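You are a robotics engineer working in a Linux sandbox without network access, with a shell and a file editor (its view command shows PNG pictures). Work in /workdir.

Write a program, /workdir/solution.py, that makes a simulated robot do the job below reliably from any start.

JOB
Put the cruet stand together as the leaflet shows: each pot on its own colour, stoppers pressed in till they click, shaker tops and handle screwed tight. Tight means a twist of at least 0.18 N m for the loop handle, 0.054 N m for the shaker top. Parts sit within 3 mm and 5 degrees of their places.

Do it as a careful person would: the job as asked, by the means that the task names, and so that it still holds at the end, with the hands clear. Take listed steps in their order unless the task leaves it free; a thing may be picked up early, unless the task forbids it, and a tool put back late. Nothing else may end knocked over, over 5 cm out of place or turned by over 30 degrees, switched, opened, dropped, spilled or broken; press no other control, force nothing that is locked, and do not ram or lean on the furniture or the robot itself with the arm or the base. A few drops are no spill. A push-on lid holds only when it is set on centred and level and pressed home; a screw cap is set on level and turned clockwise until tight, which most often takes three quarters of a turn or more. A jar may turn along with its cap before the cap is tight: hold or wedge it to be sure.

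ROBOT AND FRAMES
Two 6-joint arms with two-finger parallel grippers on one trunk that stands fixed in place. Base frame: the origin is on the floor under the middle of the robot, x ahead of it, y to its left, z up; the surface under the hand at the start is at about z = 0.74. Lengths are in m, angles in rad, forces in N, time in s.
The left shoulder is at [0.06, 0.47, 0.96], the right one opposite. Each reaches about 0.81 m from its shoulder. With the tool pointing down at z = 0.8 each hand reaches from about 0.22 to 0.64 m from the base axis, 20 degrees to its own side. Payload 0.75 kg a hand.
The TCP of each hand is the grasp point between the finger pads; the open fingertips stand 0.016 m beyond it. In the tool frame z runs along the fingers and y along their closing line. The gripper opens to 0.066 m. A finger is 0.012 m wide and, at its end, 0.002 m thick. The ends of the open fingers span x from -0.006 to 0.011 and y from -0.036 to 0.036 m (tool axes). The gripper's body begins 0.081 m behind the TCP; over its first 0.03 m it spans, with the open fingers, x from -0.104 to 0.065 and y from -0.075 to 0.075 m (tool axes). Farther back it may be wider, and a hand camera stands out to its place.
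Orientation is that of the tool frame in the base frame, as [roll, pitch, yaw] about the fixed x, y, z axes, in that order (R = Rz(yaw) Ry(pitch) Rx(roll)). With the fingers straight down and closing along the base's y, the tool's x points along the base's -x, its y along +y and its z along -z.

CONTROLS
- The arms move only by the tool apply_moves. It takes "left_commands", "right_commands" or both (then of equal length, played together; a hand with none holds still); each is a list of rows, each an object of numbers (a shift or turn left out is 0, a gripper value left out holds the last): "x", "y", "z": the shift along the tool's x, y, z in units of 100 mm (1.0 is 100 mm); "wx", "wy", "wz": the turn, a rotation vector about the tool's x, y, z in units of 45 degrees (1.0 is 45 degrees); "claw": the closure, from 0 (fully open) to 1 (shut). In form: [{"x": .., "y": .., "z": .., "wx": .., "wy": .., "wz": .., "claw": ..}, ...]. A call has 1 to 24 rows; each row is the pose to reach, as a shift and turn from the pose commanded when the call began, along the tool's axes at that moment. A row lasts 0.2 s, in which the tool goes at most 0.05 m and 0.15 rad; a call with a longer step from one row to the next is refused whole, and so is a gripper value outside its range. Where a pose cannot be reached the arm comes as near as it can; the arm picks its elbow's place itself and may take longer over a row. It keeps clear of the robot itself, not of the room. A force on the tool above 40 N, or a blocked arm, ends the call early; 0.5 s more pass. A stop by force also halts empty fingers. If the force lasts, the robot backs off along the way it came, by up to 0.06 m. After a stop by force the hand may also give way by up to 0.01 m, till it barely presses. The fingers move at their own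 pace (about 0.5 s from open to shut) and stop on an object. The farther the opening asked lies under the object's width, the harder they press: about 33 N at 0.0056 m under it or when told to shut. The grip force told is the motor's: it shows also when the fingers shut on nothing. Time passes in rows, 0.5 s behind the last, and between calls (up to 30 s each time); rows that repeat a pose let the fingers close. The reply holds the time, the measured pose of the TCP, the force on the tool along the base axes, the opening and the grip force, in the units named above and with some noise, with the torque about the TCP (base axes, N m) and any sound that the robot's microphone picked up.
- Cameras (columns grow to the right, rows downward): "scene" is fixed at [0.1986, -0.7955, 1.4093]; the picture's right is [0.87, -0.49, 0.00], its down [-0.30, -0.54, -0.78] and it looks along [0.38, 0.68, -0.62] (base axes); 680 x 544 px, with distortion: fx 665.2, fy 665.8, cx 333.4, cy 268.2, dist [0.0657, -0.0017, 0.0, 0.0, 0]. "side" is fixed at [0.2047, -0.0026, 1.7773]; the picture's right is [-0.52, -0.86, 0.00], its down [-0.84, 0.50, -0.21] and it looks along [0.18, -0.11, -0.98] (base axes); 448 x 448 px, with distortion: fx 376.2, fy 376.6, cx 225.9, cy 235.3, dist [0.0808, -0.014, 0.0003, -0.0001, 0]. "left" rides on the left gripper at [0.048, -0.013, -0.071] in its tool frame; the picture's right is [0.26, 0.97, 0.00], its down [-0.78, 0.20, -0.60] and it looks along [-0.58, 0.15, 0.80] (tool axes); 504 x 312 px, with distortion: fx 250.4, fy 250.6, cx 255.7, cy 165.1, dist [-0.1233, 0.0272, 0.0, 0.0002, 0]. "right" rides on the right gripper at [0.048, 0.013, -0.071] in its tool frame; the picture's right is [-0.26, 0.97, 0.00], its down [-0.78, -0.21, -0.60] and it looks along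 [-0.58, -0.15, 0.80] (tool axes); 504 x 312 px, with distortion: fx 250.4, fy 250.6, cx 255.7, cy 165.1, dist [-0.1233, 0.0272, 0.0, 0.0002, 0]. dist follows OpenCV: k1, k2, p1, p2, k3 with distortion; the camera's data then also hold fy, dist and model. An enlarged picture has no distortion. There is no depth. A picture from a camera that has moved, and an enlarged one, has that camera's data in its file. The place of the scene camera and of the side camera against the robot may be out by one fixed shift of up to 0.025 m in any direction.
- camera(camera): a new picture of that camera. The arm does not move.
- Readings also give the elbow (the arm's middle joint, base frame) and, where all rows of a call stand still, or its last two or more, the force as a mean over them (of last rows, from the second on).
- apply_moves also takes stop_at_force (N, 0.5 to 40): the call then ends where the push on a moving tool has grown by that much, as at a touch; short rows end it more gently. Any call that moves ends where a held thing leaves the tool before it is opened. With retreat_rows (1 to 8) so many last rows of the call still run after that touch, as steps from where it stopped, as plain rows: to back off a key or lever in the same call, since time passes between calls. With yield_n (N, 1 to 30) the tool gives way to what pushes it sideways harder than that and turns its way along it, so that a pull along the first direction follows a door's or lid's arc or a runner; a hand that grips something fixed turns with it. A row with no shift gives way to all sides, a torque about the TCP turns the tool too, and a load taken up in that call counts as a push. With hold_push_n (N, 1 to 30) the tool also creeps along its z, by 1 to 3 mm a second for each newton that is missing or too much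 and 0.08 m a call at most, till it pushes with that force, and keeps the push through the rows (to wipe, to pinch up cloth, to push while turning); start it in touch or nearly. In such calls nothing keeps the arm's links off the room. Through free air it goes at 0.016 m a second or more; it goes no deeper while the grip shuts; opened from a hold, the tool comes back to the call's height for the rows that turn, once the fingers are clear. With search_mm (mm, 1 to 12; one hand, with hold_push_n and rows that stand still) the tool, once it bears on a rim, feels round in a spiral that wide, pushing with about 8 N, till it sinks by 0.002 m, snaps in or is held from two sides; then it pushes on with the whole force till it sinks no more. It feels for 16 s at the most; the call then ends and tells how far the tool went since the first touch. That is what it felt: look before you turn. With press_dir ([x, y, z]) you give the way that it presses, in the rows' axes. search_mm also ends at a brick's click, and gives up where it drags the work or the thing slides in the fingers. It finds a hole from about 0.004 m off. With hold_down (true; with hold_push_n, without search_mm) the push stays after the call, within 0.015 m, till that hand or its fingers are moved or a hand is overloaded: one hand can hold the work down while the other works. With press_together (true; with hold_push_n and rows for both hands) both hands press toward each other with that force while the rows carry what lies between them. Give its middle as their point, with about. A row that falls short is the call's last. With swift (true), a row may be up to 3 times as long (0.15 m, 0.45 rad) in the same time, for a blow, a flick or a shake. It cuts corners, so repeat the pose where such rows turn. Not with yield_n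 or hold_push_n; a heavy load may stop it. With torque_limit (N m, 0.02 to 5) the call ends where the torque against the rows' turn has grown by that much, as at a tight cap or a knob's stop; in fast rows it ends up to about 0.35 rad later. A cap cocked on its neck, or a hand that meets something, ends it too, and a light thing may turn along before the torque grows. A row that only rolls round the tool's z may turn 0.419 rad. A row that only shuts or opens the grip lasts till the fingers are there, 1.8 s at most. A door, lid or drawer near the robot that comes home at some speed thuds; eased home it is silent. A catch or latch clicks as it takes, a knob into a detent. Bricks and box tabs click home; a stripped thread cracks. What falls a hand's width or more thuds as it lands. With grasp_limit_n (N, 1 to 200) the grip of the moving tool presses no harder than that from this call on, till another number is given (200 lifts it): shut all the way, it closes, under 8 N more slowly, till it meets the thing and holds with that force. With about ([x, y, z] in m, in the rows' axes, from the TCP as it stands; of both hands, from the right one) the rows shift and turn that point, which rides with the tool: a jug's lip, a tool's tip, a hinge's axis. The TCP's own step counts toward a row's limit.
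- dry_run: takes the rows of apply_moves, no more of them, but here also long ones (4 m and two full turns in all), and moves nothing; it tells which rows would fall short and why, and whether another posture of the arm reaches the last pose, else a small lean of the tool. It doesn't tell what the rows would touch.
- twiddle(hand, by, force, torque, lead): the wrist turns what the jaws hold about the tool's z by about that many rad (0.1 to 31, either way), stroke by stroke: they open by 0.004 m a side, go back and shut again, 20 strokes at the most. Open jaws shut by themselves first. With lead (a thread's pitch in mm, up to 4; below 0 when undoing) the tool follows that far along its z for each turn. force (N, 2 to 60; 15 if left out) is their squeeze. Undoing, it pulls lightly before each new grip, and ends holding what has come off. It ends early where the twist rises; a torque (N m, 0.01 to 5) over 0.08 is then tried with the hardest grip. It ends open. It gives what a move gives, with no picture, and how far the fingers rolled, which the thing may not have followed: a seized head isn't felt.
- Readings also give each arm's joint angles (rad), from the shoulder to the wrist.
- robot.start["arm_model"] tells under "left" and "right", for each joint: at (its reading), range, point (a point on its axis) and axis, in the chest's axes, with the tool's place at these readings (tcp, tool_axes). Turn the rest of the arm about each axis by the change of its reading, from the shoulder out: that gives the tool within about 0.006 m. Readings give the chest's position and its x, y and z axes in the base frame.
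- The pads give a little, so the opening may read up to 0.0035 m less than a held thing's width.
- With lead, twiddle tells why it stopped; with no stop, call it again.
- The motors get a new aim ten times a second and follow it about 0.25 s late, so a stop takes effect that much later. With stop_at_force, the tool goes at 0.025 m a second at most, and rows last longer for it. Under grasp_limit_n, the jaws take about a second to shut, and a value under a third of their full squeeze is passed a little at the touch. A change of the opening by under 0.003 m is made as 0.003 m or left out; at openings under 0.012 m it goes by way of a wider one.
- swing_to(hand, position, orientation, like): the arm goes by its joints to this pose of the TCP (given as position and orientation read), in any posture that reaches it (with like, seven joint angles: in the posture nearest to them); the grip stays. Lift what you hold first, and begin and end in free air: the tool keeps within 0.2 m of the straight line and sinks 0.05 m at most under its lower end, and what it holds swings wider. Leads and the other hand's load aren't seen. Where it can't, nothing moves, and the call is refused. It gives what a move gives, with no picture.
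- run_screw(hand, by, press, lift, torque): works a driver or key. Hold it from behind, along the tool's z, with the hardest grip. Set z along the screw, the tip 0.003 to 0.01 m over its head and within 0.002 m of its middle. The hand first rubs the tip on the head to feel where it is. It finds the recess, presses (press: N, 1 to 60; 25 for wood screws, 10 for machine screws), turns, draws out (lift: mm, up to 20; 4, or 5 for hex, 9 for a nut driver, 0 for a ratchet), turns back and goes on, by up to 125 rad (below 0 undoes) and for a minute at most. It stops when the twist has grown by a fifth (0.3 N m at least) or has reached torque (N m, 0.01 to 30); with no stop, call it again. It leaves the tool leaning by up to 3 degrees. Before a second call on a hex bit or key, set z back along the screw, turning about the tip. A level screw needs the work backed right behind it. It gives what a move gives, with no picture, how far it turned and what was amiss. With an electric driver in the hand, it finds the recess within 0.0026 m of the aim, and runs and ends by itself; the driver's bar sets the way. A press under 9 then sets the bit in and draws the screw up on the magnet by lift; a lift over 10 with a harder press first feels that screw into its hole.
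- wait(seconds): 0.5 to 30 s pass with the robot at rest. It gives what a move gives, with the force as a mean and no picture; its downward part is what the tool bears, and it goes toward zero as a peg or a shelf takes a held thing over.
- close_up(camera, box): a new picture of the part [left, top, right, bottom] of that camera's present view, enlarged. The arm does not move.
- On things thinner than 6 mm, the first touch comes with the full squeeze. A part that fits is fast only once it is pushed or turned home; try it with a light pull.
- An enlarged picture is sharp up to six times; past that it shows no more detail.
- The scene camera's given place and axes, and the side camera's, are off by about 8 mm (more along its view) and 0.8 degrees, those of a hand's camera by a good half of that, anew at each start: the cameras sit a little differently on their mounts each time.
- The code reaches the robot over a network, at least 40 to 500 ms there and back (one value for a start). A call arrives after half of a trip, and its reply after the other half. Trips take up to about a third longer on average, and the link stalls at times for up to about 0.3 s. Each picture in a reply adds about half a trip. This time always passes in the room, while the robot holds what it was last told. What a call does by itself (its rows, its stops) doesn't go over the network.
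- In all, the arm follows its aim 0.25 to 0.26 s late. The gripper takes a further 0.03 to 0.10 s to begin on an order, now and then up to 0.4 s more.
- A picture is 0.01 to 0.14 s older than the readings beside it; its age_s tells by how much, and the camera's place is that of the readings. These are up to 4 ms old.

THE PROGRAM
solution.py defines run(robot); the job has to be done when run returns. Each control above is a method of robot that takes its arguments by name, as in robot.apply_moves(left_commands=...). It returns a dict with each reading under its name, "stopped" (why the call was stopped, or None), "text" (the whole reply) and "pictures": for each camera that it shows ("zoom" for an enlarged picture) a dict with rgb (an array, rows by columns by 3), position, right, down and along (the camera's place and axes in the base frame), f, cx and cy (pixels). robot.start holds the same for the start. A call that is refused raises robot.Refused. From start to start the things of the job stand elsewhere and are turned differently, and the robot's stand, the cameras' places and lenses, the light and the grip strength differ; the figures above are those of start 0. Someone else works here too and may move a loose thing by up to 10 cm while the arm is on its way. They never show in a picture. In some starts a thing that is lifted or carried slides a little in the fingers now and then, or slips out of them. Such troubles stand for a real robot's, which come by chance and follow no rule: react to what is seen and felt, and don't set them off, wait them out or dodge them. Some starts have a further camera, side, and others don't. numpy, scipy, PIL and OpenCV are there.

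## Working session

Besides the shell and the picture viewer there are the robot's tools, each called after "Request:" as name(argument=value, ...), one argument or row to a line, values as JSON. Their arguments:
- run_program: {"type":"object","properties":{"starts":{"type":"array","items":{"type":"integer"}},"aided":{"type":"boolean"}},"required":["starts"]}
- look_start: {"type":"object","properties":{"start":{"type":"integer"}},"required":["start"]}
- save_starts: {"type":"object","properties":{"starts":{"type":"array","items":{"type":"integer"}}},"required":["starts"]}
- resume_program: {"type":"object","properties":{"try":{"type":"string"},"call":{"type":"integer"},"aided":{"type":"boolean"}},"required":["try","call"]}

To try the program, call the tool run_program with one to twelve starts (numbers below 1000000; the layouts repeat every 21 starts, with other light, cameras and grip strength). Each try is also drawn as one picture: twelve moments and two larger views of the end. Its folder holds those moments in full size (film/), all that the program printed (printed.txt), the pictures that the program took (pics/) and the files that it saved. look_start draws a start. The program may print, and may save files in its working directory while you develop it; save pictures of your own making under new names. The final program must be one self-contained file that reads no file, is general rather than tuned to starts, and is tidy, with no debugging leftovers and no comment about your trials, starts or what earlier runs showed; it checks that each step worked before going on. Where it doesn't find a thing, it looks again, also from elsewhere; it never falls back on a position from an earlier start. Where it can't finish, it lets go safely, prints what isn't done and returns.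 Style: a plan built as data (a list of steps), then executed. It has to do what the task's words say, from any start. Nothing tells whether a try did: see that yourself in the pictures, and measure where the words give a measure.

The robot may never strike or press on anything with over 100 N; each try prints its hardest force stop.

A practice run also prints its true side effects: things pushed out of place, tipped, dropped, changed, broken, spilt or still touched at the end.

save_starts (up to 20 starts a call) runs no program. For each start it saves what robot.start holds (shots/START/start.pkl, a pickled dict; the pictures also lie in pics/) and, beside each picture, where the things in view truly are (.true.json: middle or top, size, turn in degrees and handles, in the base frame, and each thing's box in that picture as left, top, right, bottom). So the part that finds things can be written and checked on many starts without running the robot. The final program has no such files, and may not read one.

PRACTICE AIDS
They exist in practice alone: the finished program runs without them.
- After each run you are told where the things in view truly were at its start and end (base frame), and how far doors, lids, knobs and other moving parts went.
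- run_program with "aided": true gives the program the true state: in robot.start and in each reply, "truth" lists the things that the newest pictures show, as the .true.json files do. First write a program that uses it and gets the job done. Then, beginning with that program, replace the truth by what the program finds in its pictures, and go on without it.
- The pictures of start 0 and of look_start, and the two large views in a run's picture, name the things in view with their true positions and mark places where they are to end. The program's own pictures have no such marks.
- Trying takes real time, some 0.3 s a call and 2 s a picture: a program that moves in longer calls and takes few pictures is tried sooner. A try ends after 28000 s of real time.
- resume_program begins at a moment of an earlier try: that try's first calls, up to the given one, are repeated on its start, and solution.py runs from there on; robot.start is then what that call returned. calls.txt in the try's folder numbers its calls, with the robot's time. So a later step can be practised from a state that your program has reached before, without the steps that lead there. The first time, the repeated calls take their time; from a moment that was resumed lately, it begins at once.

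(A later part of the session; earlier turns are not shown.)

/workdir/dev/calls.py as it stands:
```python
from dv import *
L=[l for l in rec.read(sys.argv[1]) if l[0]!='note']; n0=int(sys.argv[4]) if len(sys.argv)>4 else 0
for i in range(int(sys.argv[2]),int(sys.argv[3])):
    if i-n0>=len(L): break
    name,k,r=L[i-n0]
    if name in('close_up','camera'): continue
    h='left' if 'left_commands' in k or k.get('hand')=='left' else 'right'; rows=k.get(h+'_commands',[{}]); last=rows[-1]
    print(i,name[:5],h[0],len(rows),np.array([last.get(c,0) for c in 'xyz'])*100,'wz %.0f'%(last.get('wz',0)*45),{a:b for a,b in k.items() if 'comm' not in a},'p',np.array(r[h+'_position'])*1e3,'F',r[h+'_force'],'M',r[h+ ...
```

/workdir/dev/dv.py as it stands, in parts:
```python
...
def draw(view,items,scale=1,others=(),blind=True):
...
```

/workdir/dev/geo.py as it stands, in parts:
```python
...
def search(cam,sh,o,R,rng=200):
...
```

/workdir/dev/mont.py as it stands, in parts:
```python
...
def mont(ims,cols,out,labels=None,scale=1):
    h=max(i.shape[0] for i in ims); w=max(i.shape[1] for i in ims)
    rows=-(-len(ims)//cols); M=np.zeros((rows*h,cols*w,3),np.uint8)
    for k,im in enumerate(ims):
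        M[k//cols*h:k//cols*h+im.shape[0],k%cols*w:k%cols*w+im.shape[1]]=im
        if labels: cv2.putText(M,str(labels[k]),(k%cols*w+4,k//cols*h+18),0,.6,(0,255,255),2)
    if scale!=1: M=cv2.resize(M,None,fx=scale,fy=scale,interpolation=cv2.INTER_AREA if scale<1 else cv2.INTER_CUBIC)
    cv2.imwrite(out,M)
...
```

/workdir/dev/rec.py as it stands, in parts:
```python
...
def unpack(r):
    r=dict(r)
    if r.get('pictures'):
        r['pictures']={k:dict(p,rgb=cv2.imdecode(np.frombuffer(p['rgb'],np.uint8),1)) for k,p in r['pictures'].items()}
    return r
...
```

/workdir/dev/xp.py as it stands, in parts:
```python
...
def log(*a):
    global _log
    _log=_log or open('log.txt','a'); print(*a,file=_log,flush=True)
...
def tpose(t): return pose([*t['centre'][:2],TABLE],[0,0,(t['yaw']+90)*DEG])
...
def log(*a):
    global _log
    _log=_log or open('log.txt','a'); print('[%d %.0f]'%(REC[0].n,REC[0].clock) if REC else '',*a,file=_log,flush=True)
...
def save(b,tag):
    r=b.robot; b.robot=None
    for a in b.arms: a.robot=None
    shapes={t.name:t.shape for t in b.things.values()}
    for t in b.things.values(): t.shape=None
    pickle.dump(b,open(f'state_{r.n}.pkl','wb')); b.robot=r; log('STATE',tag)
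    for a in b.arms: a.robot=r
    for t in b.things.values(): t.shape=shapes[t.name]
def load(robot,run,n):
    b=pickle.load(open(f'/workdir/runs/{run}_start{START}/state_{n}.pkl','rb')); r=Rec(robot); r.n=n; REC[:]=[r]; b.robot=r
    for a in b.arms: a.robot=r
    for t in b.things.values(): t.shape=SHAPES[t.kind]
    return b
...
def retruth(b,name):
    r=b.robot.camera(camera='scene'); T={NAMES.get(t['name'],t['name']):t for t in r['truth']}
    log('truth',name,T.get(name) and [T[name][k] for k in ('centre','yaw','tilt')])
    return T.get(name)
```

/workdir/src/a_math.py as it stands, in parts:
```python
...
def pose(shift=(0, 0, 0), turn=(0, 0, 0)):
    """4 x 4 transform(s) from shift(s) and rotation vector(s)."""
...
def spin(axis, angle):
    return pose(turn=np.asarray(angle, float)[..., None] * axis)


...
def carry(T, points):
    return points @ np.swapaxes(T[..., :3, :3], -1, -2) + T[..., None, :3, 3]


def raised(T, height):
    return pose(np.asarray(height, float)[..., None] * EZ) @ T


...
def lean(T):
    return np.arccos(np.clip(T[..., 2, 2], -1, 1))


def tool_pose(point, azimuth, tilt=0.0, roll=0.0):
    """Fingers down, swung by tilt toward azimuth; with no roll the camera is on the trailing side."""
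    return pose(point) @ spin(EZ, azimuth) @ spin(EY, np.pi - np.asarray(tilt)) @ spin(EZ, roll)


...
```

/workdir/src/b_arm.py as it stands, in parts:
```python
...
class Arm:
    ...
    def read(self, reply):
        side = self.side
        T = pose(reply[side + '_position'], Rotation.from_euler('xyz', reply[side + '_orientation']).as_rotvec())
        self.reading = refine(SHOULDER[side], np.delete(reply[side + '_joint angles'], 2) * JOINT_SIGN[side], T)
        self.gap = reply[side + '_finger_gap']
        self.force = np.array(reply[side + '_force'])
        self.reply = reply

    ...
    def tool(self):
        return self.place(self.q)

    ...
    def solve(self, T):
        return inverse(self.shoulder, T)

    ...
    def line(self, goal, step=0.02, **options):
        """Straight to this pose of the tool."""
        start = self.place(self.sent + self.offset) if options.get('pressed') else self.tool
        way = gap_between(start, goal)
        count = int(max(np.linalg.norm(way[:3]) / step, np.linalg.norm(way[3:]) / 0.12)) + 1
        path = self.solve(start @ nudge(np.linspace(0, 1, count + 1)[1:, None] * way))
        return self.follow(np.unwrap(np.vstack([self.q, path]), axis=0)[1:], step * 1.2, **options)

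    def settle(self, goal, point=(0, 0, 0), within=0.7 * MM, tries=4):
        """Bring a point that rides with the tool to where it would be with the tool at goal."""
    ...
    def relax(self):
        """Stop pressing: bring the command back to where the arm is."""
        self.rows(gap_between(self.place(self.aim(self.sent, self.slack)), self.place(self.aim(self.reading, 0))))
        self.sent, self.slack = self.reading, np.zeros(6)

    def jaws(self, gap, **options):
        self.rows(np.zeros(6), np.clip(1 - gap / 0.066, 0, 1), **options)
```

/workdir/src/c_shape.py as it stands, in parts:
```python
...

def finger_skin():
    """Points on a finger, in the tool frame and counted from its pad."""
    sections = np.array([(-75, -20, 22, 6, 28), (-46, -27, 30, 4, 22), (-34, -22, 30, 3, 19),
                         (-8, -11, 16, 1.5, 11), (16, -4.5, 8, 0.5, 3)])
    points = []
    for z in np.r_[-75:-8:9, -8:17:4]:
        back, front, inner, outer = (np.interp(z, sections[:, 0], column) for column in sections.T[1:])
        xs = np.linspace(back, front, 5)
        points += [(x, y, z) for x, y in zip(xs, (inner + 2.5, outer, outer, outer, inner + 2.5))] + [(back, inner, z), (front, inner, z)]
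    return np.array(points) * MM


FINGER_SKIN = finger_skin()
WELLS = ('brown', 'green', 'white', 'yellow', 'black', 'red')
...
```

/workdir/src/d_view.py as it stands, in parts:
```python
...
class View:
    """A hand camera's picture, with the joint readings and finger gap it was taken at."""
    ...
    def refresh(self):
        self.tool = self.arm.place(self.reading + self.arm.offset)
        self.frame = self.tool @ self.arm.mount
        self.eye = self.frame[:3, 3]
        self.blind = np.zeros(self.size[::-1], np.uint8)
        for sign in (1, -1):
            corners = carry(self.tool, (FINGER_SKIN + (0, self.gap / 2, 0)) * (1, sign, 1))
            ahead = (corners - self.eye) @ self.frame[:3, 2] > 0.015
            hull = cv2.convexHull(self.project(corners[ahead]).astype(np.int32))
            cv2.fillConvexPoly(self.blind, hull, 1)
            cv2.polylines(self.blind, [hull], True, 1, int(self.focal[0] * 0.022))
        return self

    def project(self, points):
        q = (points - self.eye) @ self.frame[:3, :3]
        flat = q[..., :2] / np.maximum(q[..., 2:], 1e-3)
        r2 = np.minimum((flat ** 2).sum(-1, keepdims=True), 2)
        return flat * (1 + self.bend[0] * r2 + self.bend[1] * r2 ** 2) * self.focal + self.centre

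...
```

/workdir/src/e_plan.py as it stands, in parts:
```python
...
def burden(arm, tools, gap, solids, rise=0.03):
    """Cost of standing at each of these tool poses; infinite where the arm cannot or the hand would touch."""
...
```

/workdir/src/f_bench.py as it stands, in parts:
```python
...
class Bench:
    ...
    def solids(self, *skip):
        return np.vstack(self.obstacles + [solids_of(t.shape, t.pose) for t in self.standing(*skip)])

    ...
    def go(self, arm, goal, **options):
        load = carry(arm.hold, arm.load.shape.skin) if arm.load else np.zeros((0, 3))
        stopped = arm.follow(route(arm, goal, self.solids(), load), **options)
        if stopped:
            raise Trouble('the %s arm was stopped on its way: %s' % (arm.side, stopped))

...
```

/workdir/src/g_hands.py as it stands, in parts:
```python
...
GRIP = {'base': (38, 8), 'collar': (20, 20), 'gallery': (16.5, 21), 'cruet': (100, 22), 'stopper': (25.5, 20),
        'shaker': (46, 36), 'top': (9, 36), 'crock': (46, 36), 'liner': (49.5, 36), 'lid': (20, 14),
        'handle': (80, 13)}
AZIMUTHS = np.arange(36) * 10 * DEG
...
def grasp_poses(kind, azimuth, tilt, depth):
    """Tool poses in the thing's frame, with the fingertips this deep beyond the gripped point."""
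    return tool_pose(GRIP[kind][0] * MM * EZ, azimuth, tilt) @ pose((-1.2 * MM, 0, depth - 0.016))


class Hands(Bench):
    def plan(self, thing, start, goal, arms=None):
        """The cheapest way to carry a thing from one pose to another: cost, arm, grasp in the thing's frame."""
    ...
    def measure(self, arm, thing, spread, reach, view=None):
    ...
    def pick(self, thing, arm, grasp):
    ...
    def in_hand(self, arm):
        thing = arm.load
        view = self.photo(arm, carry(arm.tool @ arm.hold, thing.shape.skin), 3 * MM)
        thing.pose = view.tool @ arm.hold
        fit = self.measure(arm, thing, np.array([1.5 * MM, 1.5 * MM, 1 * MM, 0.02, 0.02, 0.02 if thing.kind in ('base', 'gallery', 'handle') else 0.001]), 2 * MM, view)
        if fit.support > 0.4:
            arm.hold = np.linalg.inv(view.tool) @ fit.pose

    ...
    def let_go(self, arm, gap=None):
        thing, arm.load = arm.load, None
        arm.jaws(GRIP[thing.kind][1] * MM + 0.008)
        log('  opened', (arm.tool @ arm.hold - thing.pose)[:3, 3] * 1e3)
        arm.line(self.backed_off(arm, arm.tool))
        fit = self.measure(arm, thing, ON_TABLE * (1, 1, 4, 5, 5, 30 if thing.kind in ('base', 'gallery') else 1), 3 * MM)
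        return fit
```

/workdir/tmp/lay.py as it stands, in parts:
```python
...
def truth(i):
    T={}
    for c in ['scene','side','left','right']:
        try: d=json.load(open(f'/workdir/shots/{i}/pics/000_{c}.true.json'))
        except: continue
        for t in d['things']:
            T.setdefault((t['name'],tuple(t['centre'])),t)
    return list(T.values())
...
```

```bash
cd /workdir; cat runs/014_start63/log.txt | cut -c1-170; echo; cut -c1-200 runs/014_start60/log.txt
```

```text
[51 133] cal misfit [0.53 4.04 0.22 2.08 1.19 3.57 2.76 0.86 2.76 0.72 1.35 1.77] err [-0.38 -0.03  0.01]
[81 171] STATE cal
[86 182] measure base sup 0.69 share 0.72 [ 0.94 -0.86  0.01] [0.02 0.04 0.04]
[89 186] pick base right miss [-0.47  0.32 -0.1 ] gap 7.6 hold [-26.3   -0.21  32.37] tilt 134.9014694623653
[90 192]   drag [-7.68 11.29  5.53] [ 8.7  2.6 -6.8] None 7.7
[91 193]   drag [-4.55 10.13  5.46] [ 0.9 -8.6  0.4] None 7.7
[92 194]   drag [-2.95  4.34  5.56] [-1.  -8.9  0.9] None 7.8
[93 195]   relaxed [-2.07  2.11  5.56] [-2.8 -2.3  2.5]
[94 196]   opened [-1.77  0.97  5.9 ] [-0.2  0.9  0.3]
[97 199]   found [(0.61, -24), (0.55, -20), (0.55, -28)]
[97 199] measure base sup 0.69 share 0.71 [-0.01  0.1  -0.48] [-0.07 -0.09  0.15]
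[98 199] truth base [[0.471, -0.143, 0.777], 67.0, 0]
[98 199] [ 0.47 -0.14  0.74] 67.56435973743856
[98 199] STATE dragged
[99 199] truth collar [[0.356, -0.363, 0.755], -88.0, 0]
[99 199] plan collar 0.4760731762026039 right
[103 209] measure collar sup 0.69 share 1.00 [-1.34 -0.84 -0.52] [-0.23 -0.06  0.  ]
[107 215] pick collar right miss [0.55 0.32 1.21] gap 18.2 hold [-3.6  -1.15 27.75] tilt 164.97592461910443
[112 223] measure collar sup 0.90 share 0.61 [-0.1  -1.29  0.56] [-0.12 -0.23  0.  ]
[114 225] measure base sup 0.65 share 0.52 [-0.38 -1.79 -0.69] [ 0.04 -0.11 -0.21]
[119 231] put collar cost 0.3 tilt 164.9264195294081 miss [-0.5  -0.2  -0.64]
[120 234]   down [1.61 0.17 1.22] [-2.3 -0.2 10.8]
[121 235]   relaxed [1.48 0.27 1.09] [-0.7 -1.  -1.9]
[122 236]   opened [1.71 0.29 1.3 ]
[125 239] measure collar sup 0.82 share 0.91 [-0.39  0.18 -0.3 ] [-0.37 -0.55 -0.  ]
[126 239] truth collar [[0.471, -0.143, 0.767], 58.0, 0]
[126 239] STATE collar
[127 239] truth gallery [[0.549, 0.096, 0.75], 93.0, 0]
[127 239] plan gallery inf None
[128 239] truth vinegar cruet [[0.577, -0.342, 0.794], -126.0, 0]
[128 239] plan vinegar cruet 0.19815431369895437 right
[132 249] measure vinegar cruet sup 0.76 share 1.00 [-0.51 -0.09 -0.39] [ 0.14 -0.32  0.  ]
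[135 254] pick vinegar cruet right miss [ 0.21 -0.57 -0.54] gap 20.400000000000002 hold [  0.53  -0.51 107.9 ] tilt 179.6506872795016
[140 260] measure vinegar cruet sup 0.84 share 0.73 [-0.17 -0.49  0.73] [-0.36 -0.45  0.  ]
[142 262] measure base sup 0.67 share 0.50 [ 0.03  0.91 -0.02] [-0.17 -0.05 -0.65]
[147 268] put vinegar cruet cost 0.1 tilt 179.24943035989065 miss [0.27 1.23 0.33]
[148 270]   down [ 0.7  -0.92 -0.06] [-0.3 -0.9  7.4]
[149 271]   relaxed [ 0.7  -1.27 -0.26] [-1.2 -1.3 -2. ]
[150 273]   opened [ 1.44 -0.55 -0.24]
[153 275] measure vinegar cruet sup 0.63 share 0.97 [-3.82 -0.79 -1.83] [-0.33  1.11  0.  ]
[154 275] truth vinegar cruet [[0.42, -0.121, 0.806], -94.0, 0]
[154 275] STATE vinegar cruet
[155 275] truth oil cruet [[0.598, -0.263, 0.794], -116.0, 0]
[155 275] plan oil cruet 0.31660870697537025 right
[159 282] measure oil cruet sup 0.67 share 0.86 [-0.18  0.16 -0.58] [ 0.16 -0.25  0.  ]
[164 288] pick oil cruet right miss [ 0.52 -0.29  0.37] gap 20.400000000000002 hold [ 26.73   0.02 105.49] tilt 164.715113800216
[169 294] measure oil cruet sup 0.74 share 0.69 [-0.73 -0.49  0.33] [-0.27 -0.56  0.  ]
[171 296] measure base sup 0.66 share 0.33 [ 0.51  1.09 -0.26] [0.11 0.1  0.56]
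[176 301] put oil cruet cost 0.1 tilt 164.95983337773217 miss [0.18 0.18 0.25]
[177 304]   down [ 2.29 -1.49  0.93] [-2.3 -0.3  9.7]
[178 305]   relaxed [ 2.41 -1.43  0.74] [-1.2  0.8  2. ]
[179 306]   opened [ 2.6  -1.22  0.84]
[182 309] measure oil cruet sup 0.84 share 0.87 [ 0.63 -0.84 -1.12] [ 0.89 -1.18 -0.  ]
[183 309] truth oil cruet [[0.427, -0.177, 0.806], -153.0, 1]
[183 309] STATE oil cruet
[184 309] truth sauce cruet [[0.711, -0.421, 0.794], -6.0, 0]
[184 309] plan sauce cruet 0.9609564539478904 right
[188 316] measure sauce cruet sup 0.74 share 0.69 [-0.78  0.37 -0.61] [-0.23 -0.03 -0.  ]
[193 323] pick sauce cruet right miss [1.03 0.7  2.14] gap 21.6 hold [49.7   1.3  95.16] tilt 149.7723463030733
[198 330] measure sauce cruet sup 0.76 share 0.56 [ 0.69  2.82 -0.6 ] [-1.56 -0.53 -0.  ]
[200 332] measure base sup 0.32 share 0.02 [0.26 0.17 0.  ] [-0.  0. -0.]
[205 338] put sauce cruet cost 0.1 tilt 151.41904842300357 miss [2.15 0.64 3.75]
[206 340]   down [-0.47  0.11 -0.41] [-0.7 -1.5  4.6]
[207 341]   relaxed [-0.88 -0.42 -0.87] [ 1.1  0.8 -1.1]
[208 342]   opened [-0.4   1.24 -0.02]
[211 345] measure sauce cruet sup 0.79 share 0.70 [-2.02  0.76 -2.13] [-1.66  0.01  0.  ]
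[212 345] truth sauce cruet [[0.464, -0.087, 0.806], 79.0, 2]
[212 345] STATE sauce cruet
[213 345] truth salt shaker [[0.634, -0.421, 0.77], 70.0, 0]
[213 345] plan salt shaker 0.4949465273969723 right
[217 353] measure salt shaker sup 0.80 share 1.00 [-0.28 -0.5  -0.61] [ 0.01  0.32 -0.  ]
[222 359] pick salt shaker right miss [ 1.6  -0.31  1.16] gap 34.9 hold [11.7   0.64 53.15] tilt 164.70283349690587
[227 366] measure salt shaker sup 0.86 share 0.77 [0.39 0.43 0.23] [ 0.02  0.38 -0.  ]
[229 368] measure base sup 0.66 share 0.36 [-0.99 -1.41 -0.42] [-0.04 -0.1  -0.35]
[232 372] put salt shaker cost 0.2 tilt 165.09482688920778 miss [ 0.4  -0.14 -0.03]
[233 374]   down [ 1.6  -1.32 -0.88] [-0.5 -1.4  6.4]
[234 375]   relaxed [ 1.64 -1.36 -1.18] [2.9 1.9 2.8]
[235 377]   opened [ 2.75 -0.95 -1.31]
[238 379] measure salt shaker sup 0.88 share 1.00 [-0.66 -0.43 -1.41] [-0.07 -0.05  0.  ]
[239 379] truth salt shaker [[0.477, -0.198, 0.782], -173.0, 0]
[239 379] STATE salt shaker
[240 379] truth pepper shaker [[0.691, -0.294, 0.77], 60.0, 0]
[240 379] plan pepper shaker 1.557948874117419 right
[244 387] measure pepper shaker sup 0.66 share 1.00 [-0.6  -0.4  -1.29] [-0.03  0.16  0.  ]
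[247 392] pick pepper shaker right miss [-0.61 -0.47 -0.71] gap 35.1 hold [26.25 -0.53 48.58] tilt 149.87362913885957
[252 399] measure pepper shaker sup 0.78 share 0.82 [-0.3  -0.56 -0.23] [0.01 0.02 0.  ]
[254 401] measure base sup 0.69 share 0.11 [-1.39  0.12 -0.5 ] [ 0.07  0.06 -0.16]
[259 406] put pepper shaker cost 0.5 tilt 149.37863939962605 miss [2.58 1.86 3.15]
[260 409]   down [ 1.71 -0.65 -1.4 ] [-0.7 -0.7  2.9]
[261 410]   relaxed [ 2.12 -1.11 -1.21] [-3.  -1.3 -1. ]
[262 411]   opened [ 2.92 -0.18  0.83]
[265 414] measure pepper shaker sup 0.83 share 0.84 [ 0.51 -0.11 -1.91] [ 0.29 -0.52  0.  ]
[266 414] truth pepper shaker [[0.516, -0.109, 0.782], 147.0, 0]
[266 414] STATE pepper shaker

[50 117] cal misfit [4.13 2.84 2.75 2.68 1.32 1.94 5.3  0.77 3.11 3.51 0.66 2.38] err [ 0.61 -0.39 -0.06]
[80 148] STATE cal
[84 155] measure base sup 0.61 share 0.61 [-0.17 -0.61  0.54] [-0.   -0.18 -0.1 ]
[87 158] pick base right miss [ 0.21 -0.03  0.76] gap 7.7 hold [11.48 -0.48 42.21] tilt 164.94242190588974
[88 160]   drag [ 0.38 -1.4   3.48] [ 6.5  6.7 -5.5] None 7.7
[89 161]   relaxed [ 0.56 -1.29  3.48] [ 1.   0.3 -1.1]
[90 162]   opened [-0.33 -2.13  3.  ] [ 2.   1.6 -0.2]
[93 165]   found [(0.63, 8), (0.57, 12), (0.52, 4)]
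[93 165] measure base sup 0.62 share 0.65 [ 0.6   0.27 -0.14] [ 0.1  -0.01 -0.12]
[94 165] truth base [[0.431, -0.088, 0.777], 7.0, 0]
[94 165] [ 0.43 -0.09  0.74] 6.339884648323249
[94 165] STATE dragged
[95 165] truth collar [[0.59, -0.106, 0.755], -57.0, 0]
[95 165] plan collar 1.2840955866584802 right
[99 170] measure collar sup 0.67 share 1.00 [-0.4  -1.02  0.17] [ 0.02  0.01 -0.  ]
[102 173] pick collar right miss [ 0.29 -0.43 -1.05] gap 18.2 hold [12.08 -1.45 26.81] tilt 150.01619167308462
[107 179] measure collar sup 0.83 share 0.65 [-1.75 -0.48  0.76] [ 0.29  0.08 -0.  ]
[109 181] measure base sup 0.73 share 0.51 [ 0.48 -1.04  0.06] [ 0.02 -0.03  0.94]
[114 185] put collar cost 0.4 tilt 149.48847244798927 miss [-0.87  0.05 -1.13]
[115 188]   down [-11.49  18.     3.37] [-0.6  6.5  5.3]
[116 189]   relaxed [-12.    17.97   4.16] [-1.6 -0.5 -2.1]
[117 190] TROUBLE the collar did not go in
[121 193] measure collar sup 0.23 share 0.64 [0.68 2.31 1.28] [ 0.31  0.31 -0.  ]
[123 194] measure base sup 0.74 share 0.50 [-0.9  -0.69  0.1 ] [ 0.01  0.05 -0.07]
[125 196] put collar cost 0.3 tilt 149.53662785811926 miss [-0.34  0.29  0.38]
[126 199]   down [-2.29  7.7  11.69] [-6.2 -5.7 19.1]
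[127 200]   relaxed [-2.53  7.65 11.89] [ 0.3 -1.1  2.3]
[128 202] TROUBLE the collar did not go in
[129 203] TROUBLE the right arm was stopped on its way: stopped in row 5 (right hand): the arm was blocked; the commanded pose is now the measured one
```

```bash
cd /workdir; export OMP_NUM_THREADS=1; python3 dev/calls.py 014_start60 103 118 | cut -c1-190; python3 dev/fits.py 014_start60 2:7
```

```text
103 apply r 2 [-19.65  -0.94 -33.04] wz 0 {} p [ 584.4 -107.   792.2] F [3.3, 3.5, -3.2] M [0.04, -0.01, -0.02] g 18.2  []
104 apply r 14 [  92.18   55.74 -131.51] wz -72 {} p [429.7 -90.3 876.2] F [0.5, 0.3, 0.6] M [-0.04, 0.04, 0.0] g 18.2  []
105 apply r 1 [ 9.85  0.49 16.28] wz 1 {} p [429.2 -90.9 857.1] F [0.0, -0.1, 0.9] M [-0.06, 0.05, 0.0] g 18.2  []
106 wait r 1 [0 0 0] wz 0 {'seconds': 0.5} p [429.2 -91.  856.6] F [-0.1, 0.2, 1.6] M [-0.06, 0.06, 0.0] g 18.2  []
108 wait r 1 [0 0 0] wz 0 {'seconds': 0.5} p [429.3 -91.  856.3] F [-1.2, -0.5, 1.0] M [-0.06, 0.06, -0.01] g 18.2  []
110 apply r 1 [-0.48 -7.67  2.61] wz -2 {} p [432.1 -90.3 851. ] F [-3.7, -2.0, 0.8] M [-0.05, 0.06, -0.02] g 18.2  []
111 apply r 1 [2.45 0.08 2.65] wz 0 {} p [433.5 -90.2 847.5] F [-3.7, -2.5, 0.1] M [0.0, -0.08, -0.01] g 18.2  []
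112 apply r 1 [-3.06  3.08 -8.42] wz -0 {} p [433.1 -91.5 846.6] F [4.8, 2.3, -2.5] M [0.04, 0.0, 0.0] g 18.2  []
113 apply r 1 [-4.6   3.47  1.49] wz -1 {} p [432.3 -92.6 847.9] F [5.0, 2.5, -2.4] M [-0.06, 0.0, 0.03] g 18.2  []
114 apply r 1 [ 2.5  -1.86  9.18] wz 0 {} p [433.1 -91.1 848.6] F [-3.5, -3.2, 0.3] M [0.01, 0.03, 0.03] g 18.2  []
115 apply r 12 [40.19  9.74 63.12] wz 1 {} p [420.9 -73.4 785.8] F [-0.6, 6.5, 5.3] M [-0.05, 0.02, 0.04] g 17.9  []
116 apply r 1 [-25.24   1.91  -4.37] wz -2 {} p [420.5 -73.4 786.6] F [-1.6, -0.5, -2.1] M [0.06, -0.02, -0.03] g 17.9  []
117 apply r 4 [-22.79 -15.99 -77.95] wz 1 {} p [432.5 -90.6 856. ] F [-0.2, 0.4, -3.4] M [0.02, -0.02, 0.03] g 17.9  []
7
```

View /workdir/tmp/m.png

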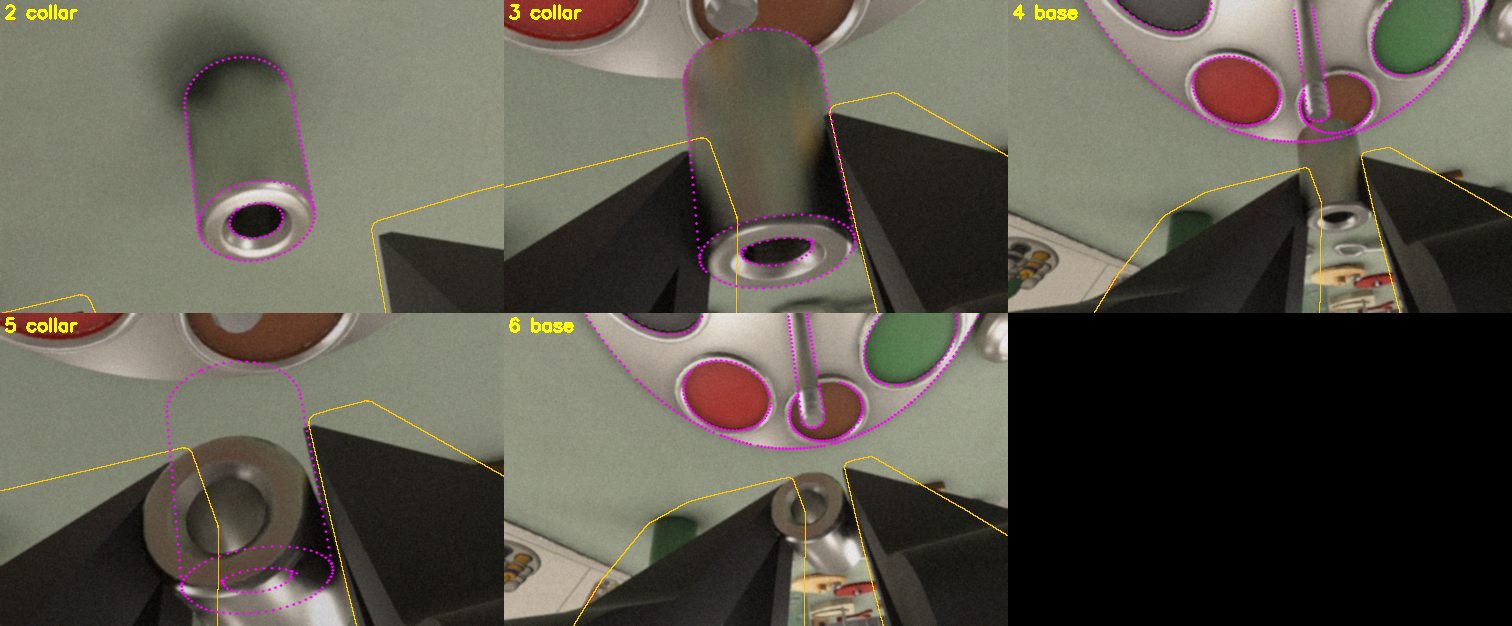

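```bash
cd /workdir; export OMP_NUM_THREADS=1
cat > dev/fing.py <<'E'
from dv import *
from scipy.optimize import least_squares
V=[]
for run in ('014_start63','014_start60'):
    L=rec.read(run); st=rec.unpack(L[0][2])
    for i,l in enumerate(L):
        if l[0]=='note' and l[1]['tag']=='finger':
            a=Arm(type('R',(),dict(start=st)),l[1]['side']); a.errors=l[1]['errors']; a.read(L[i-1][2])
            V.append(View(rec.unpack(L[i+1][2])['pictures'][a.side],a))
if __name__=='__main__':
    mont([draw(v,[],1) for v in V[4:8]+V[8:12]],4,'tmp/m.png',['%.1f'%(v.gap*1e3) for v in V[4:12]],scale=.8)
E
python3 dev/fing.py
```

```text
(no output)
```

View /workdir/tmp/m.png

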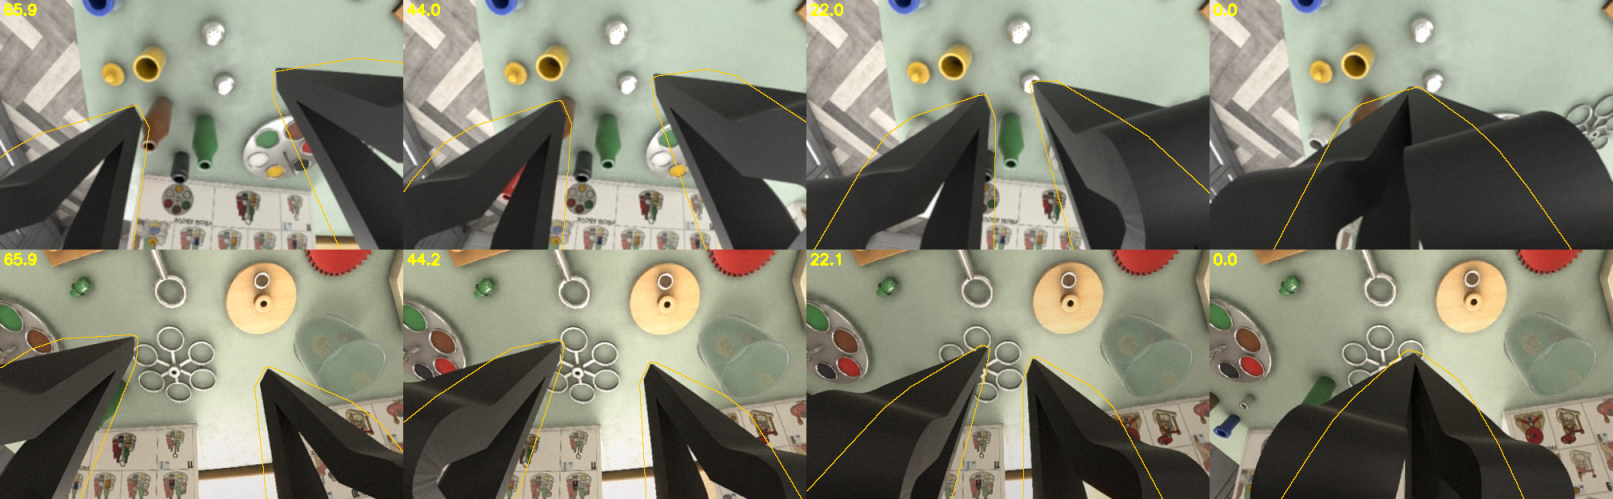

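```bash
cd /workdir; export OMP_NUM_THREADS=1; cat > dev/fing2.py <<'E'
from fing import *
xs,ys,zs=np.arange(-40,46,1.),np.arange(-6,50,1.),np.arange(-80,22,1.)
G=np.stack(np.meshgrid(xs,ys,zs,indexing='ij'),-1).reshape(-1,3)*MM
cnt=np.zeros(len(G)); seen=np.zeros(len(G))
for v in V:
    g=v.rgb.astype(float); dark=(g.max(2)<105)&(g.max(2)-g.min(2)<22)
    dark=ndimage.binary_fill_holes(np.pad(ndimage.binary_opening(dark,iterations=1),((0,1),(0,0)),constant_values=0))[:-1]
    for s in (1,-1):
        P=carry(v.tool,(G+(0,v.gap/2,0))*(1,s,1)); uv=v.project(P); d=(P-v.eye)@v.frame[:3,2]
        ok=(d>.005)&(uv>=0).all(1)&(uv<v.size-1).all(1); c=np.round(uv[ok]).astype(int)
        seen[ok]+=1; cnt[ok]+=~dark[c[:,1],c[:,0]]
vol=((cnt<=2)&(seen>=8)).reshape(len(xs),len(ys),len(zs))
ims=[]
for z in (14,10,4,-4,-12,-20,-28,-36,-44,-52):
    k=int(np.where(zs==z)[0][0]); sl=vol[:,:,k]; un=(seen.reshape(vol.shape)[:,:,k]<8)
    im=np.where(sl[...,None],(0,0,0),np.where(un[...,None],(255,220,200),(255,255,255))).astype(np.uint8)
    im=cv2.resize(im,None,fx=4,fy=4,interpolation=0)
    im[::40,:]=(0,0,255); im[:,24::40]=(0,0,255); im[160:162]=(0,160,0); ims.append(im)
mont(ims,5,'tmp/m.png',['z=%d'%z for z in (14,10,4,-4,-12,-20,-28,-36,-44,-52)])
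E
python3 dev/fing2.py
```

```text
(no output)
```

View /workdir/tmp/m.png

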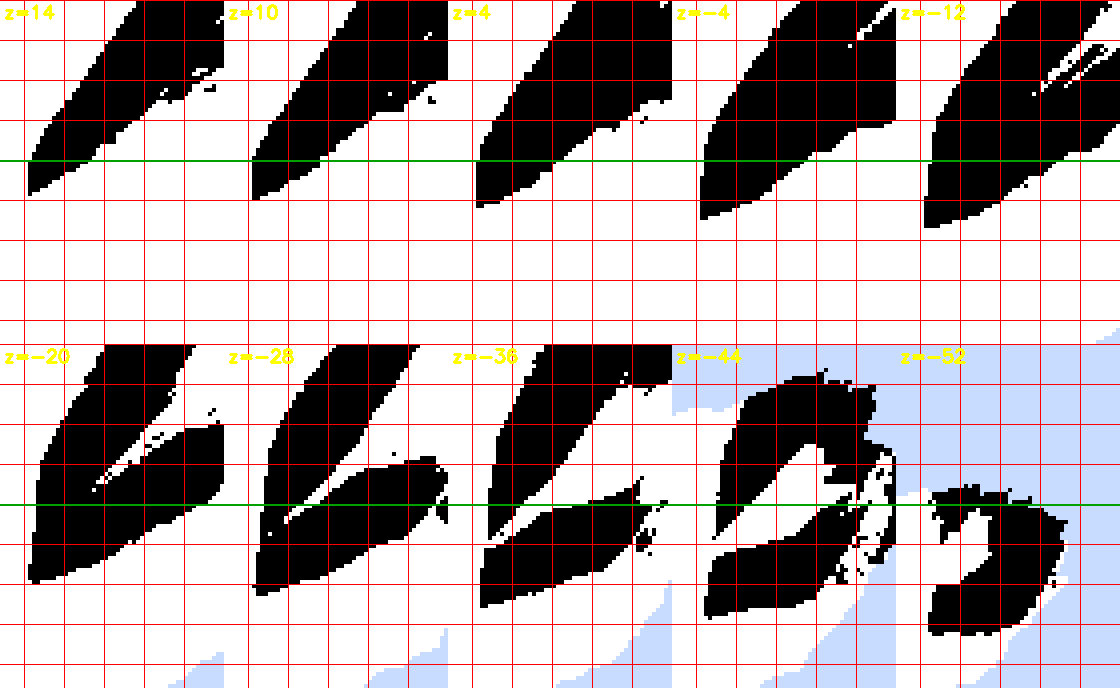

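```bash
cd /workdir; export OMP_NUM_THREADS=1; python3 - <<'E'
s=open('src/c_shape.py').read()
a=s.index('def finger_skin'); b=s.index('FINGER_SKIN = ')
s=s[:a]+'''def finger_skin():
    """Points on a finger, in the tool frame and counted from its pad."""
    sections = np.array([(-75, -27, 34, 9, 35), (-52, -27, 32, 8, 31), (-34, -20, 24.5, 6, 22),
                         (-8, -10.5, 15, 4, 11), (16, -4, 7.5, 1.5, 2.5)])
    points = []
    for z in np.r_[-75:-8:9, -8:17:4]:
        back, front, inner, outer = (np.interp(z, sections[:, 0], column) for column in sections.T[1:])
        across = np.interp((0, 0.1, 0.3, 0.5, 0.7, 0.9, 1), (0, 1), (back, front))
        points += [(x, y, z) for x, y in zip(across, np.r_[inner, outer * np.array([0.7, 1, 1, 1, 0.7]), 1.5])]
    return np.array(points) * MM


'''+s[b:]
open('src/c_shape.py','w').write(s)
s=open('src/d_view.py').read()
s=s.replace("""            ahead = (corners - self.eye) @ self.frame[:3, 2] > 0.015
            hull = cv2.convexHull(self.project(corners[ahead]).astype(np.int32))
            cv2.fillConvexPoly(self.blind, hull, 1)
            cv2.polylines(self.blind, [hull], True, 1, int(self.focal[0] * 0.022))
""","""            for section in np.split(self.project(corners).astype(np.int32), np.flatnonzero(np.diff(FINGER_SKIN[:, 2])) + 1)[1:]:
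                pass
""")
s=s.replace("""            for section in np.split(self.project(corners).astype(np.int32), np.flatnonzero(np.diff(FINGER_SKIN[:, 2])) + 1)[1:]:
                pass
""","""            rings = self.project(corners).astype(np.int32).reshape(-1, 7, 2)[1:]
            for hull in map(cv2.convexHull, np.hstack([rings[:-1], rings[1:]])):
                cv2.fillConvexPoly(self.blind, hull, 1)
                cv2.polylines(self.blind, [hull], True, 1, int(self.focal[0] * 0.026))
""")
open('src/d_view.py','w').write(s)
E
python3 dev/fing.py
```

```text
(no output)
```

View /workdir/tmp/m.png

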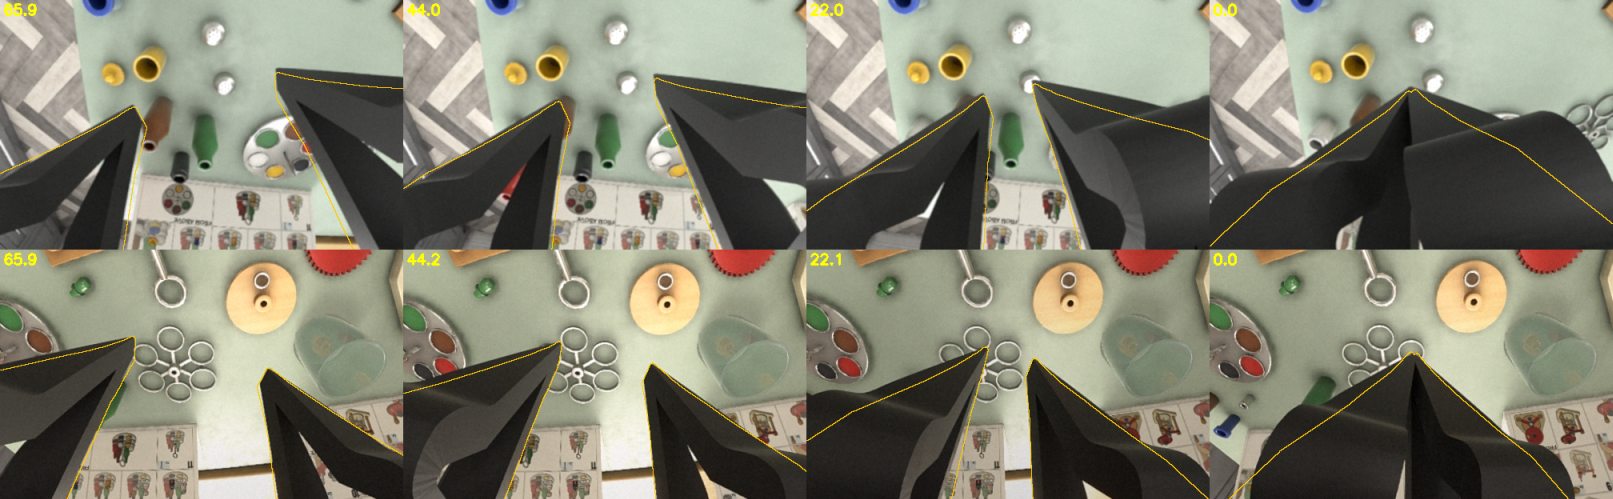

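```bash
cd /workdir; export OMP_NUM_THREADS=1; python3 - <<'E'
s=open('src/c_shape.py').read()
s=s.replace("""[(-75, -27, 34, 9, 35), (-52, -27, 32, 8, 31), (-34, -20, 24.5, 6, 22),
                         (-8, -10.5, 15, 4, 11), (16, -4, 7.5, 1.5, 2.5)]""","""[(-75, -27, 36, 9, 35), (-57, -27, 39, 8, 32), (-48, -25, 30, 8, 29), (-34, -20, 24.5, 6, 22),
                         (-8, -10.5, 15, 4, 11), (16, -4, 7.5, 1.5, 2.5)]""")
s=s.replace("np.interp((0, 0.1, 0.3, 0.5, 0.7, 0.9, 1), (0, 1), (back, front))","np.interp((0, 0.1, 0.3, 0.55, 0.8, 0.98, 1), (0, 1), (back, front))")
s=s.replace("outer * np.array([0.7, 1, 1, 1, 0.7])","outer * np.array([0.7, 1, 1, 1, 0.75])")
open('src/c_shape.py','w').write(s)
E
python3 dev/fing.py; python3 - <<'E'
import cv2
im=cv2.imread('/workdir/tmp/m.png'); cv2.imwrite('/workdir/tmp/m.png',im[:250])
E
```

```text
(no output)
```

View /workdir/tmp/m.png

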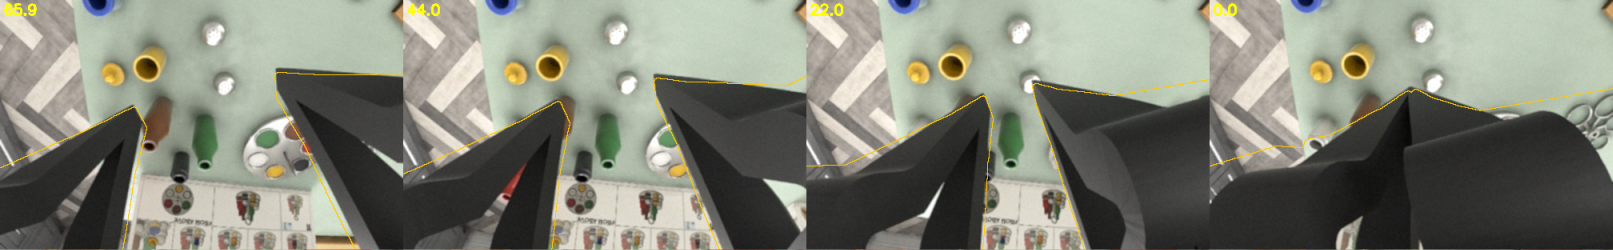

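```bash
cd /workdir; cat >> dev/xp.py <<'E'
def lying(t,kind):
    mid={'stopper':17.5,'handle':71}[kind]
    return pose(t['centre'])@spin(EZ,(t['yaw']-90)*DEG)@spin(EY,t['tilt']*DEG)@pose((0,0,-mid*MM))
def said(a): return [x for x in a.reply['text'].split('\n') if not x.startswith(('left','right','chest','clock','stopped'))]
def hover(b,arm,seat,entry,host):
    thing=arm.load; width=GRIP[thing.kind][1]*MM; turns=spin(EZ,AZIMUTHS)
    cost=burden(arm,seat@turns@np.linalg.inv(arm.hold),width+.006,b.solids()); seat=seat@turns[cost.argmin()]
    b.go(arm,arm.solve(raised(seat@np.linalg.inv(arm.hold),entry+.03))); arm.line(raised(seat@np.linalg.inv(arm.hold),entry+.012)); b.in_hand(arm)
    fit=b.measure(arm,host,np.array([.003,.003,.001,.015,.015,.02 if host.kind=='base' else .001]),4*MM)
    if fit.support>.4: seat,host.pose=fit.pose@np.linalg.inv(host.pose)@seat,fit.pose
    goal=seat@np.linalg.inv(arm.hold); arm.line(raised(goal,entry+.005)); log('hover',cost.min(),arm.settle(raised(goal,entry+.003),arm.hold[:3,3])*1e3); return seat
def steps(arm,seat,hs):
    goal=seat@np.linalg.inv(arm.hold)
    for h in hs:
        arm.line(raised(goal,h*MM),step=.004,pressed=True); log('   cmd',h,(arm.tool@arm.hold-seat)[:3,3]*1e3,arm.force,said(arm))
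E
cat > solution.py <<'E'
import sys; sys.path[:0]=['/workdir/src','/workdir/dev']
from xp import *
def run(robot):
    b=load(robot,'014',266); r=b.robot; T=b.things; B=b.base; a=b.arms[1]
    T['gallery'].pose=tpose(b.truth['gallery'])
    for n in ('vinegar stopper','handle'): T[n].pose=lying(b.truth[n],T[n].kind)
    S,C=T['vinegar stopper'],T['vinegar cruet']; seat=C.pose@pose((0,0,.097))
    c,arm,g=b.plan(S,S.pose,seat,[a]); log('plan',c,lean(g)/DEG)
    b.pick(S,a,g); seat=hover(b,a,seat,.011,C); steps(a,seat,[11,8,5,2,-1,-4]); a.relax(); S.pose=a.tool@a.hold
    b.let_go(a); retruth(b,S.name); save(b,'stopper set')
    a.jaws(0)
    tools=tool_pose(carry(seat,np.array([[0,0,.035]]))[0],AZIMUTHS)@pose((-.002,0,-.016)); P=tools[burden(a,tools,0,b.solids(S)).argmin()]
    b.go(a,a.solve(raised(P,.03))); a.line(raised(P,.014)); a.settle(raised(P,.012))
    for h in (8,4,0,-4,-8,-12,-16,-20,-24,-28):
        a.line(raised(P,h*MM),step=.004,pressed=True); log('  press',h,(a.tool-P)[:3,3]*1e3,a.force,said(a),a.reply['stopped'])
        if 'click' in a.reply['text'] or a.reply['stopped']: break
    a.relax(); a.line(raised(P,.05)); retruth(b,S.name); S.pose=seat; b.measure(a,S,np.array([.003,.003,.004,.03,.03,.001]),3*MM); save(b,'pressed')
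    P,H=T['first top'],T['salt shaker']; seat=H.pose@pose((0,0,.0526))
    g=grasp_poses('top',AZIMUTHS,0,.007); g=g[burden(a,P.pose@g,.05,b.solids(P)).argmin()]
    b.pick(P,a,g); seat=hover(b,a,seat,.009,H); steps(a,seat,[9,7,5,3,1,-1,-3,-5]); a.relax(); P.pose=a.tool@a.hold
    log(a.q/DEG); save(b,'top held'); retruth(b,P.name)
E
```

```text
(no output)
```

Request:
resume_program(
  try="014_start63",
  call=266,
  aided=true,
)

```text
start 63: the program ran to its end; ended at 526 s after 85 calls; force stops 0; side effects: cruet salt top is still touched; picture: runs/015_start63/film.png
truly, at the start (base frame, m): cruet base middle [0.631, -0.092, 0.777], turned 91.0 degrees; spacer collar middle [0.356, -0.363, 0.755], turned -88.0 degrees; ring gallery middle [0.549, 0.096, 0.75], turned 93.0 degrees; oil cruet middle [0.598, -0.263, 0.794], turned -116.0 degrees; vinegar cruet middle [0.577, -0.342, 0.794], turned -126.0 degrees; sauce cruet middle [0.711, -0.421, 0.794], turned -6.0 degrees; salt shaker middle [0.634, -0.421, 0.77], turned 70.0 degrees; mustard crock middle [0.494, -0.359, 0.766], turned -59.0 degrees; mustard liner middle [0.421, -0.42, 0.765], turned 39.0 degrees; mustard lid middle [0.528, -0.423, 0.753], turned -69.0 degrees; pepper shaker middle [0.691, -0.294, 0.77], turned 60.0 degrees; loop handle middle [0.306, -0.06, 0.747], turned 34.0 degrees; oil stopper middle [0.364, 0.24, 0.75], turned 133.0 degrees; vinegar stopper middle [0.291, 0.032, 0.75], turned -155.0 degrees; sauce stopper middle [0.307, 0.184, 0.75], turned -41.0 degrees; shaker top middle [0.443, -0.28, 0.75], turned 12.0 degrees
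truly, at the end (base frame, m): cruet base middle [0.471, -0.142, 0.777], turned 67.0 degrees; spacer collar middle [0.471, -0.143, 0.767], turned 58.0 degrees; ring gallery middle [0.549, 0.096, 0.75], turned 93.0 degrees; oil cruet middle [0.427, -0.177, 0.806], turned -153.0 degrees; vinegar cruet middle [0.42, -0.121, 0.806], turned -94.0 degrees; sauce cruet middle [0.464, -0.087, 0.806], turned 79.0 degrees; salt shaker middle [0.479, -0.197, 0.783], turned -175.0 degrees; mustard crock middle [0.494, -0.359, 0.766], turned -59.0 degrees; mustard liner middle [0.421, -0.42, 0.765], turned 39.0 degrees; mustard lid middle [0.528, -0.423, 0.753], turned -69.0 degrees; pepper shaker middle [0.516, -0.109, 0.782], turned 147.0 degrees; loop handle middle [0.306, -0.06, 0.747], turned 34.0 degrees; oil stopper middle [0.364, 0.24, 0.75], turned 133.0 degrees; vinegar stopper middle [0.42, -0.121, 0.867], turned 163.0 degrees; sauce stopper middle [0.307, 0.184, 0.75], turned -41.0 degrees; shaker top middle [0.481, -0.198, 0.82], turned -23.0 degrees
```

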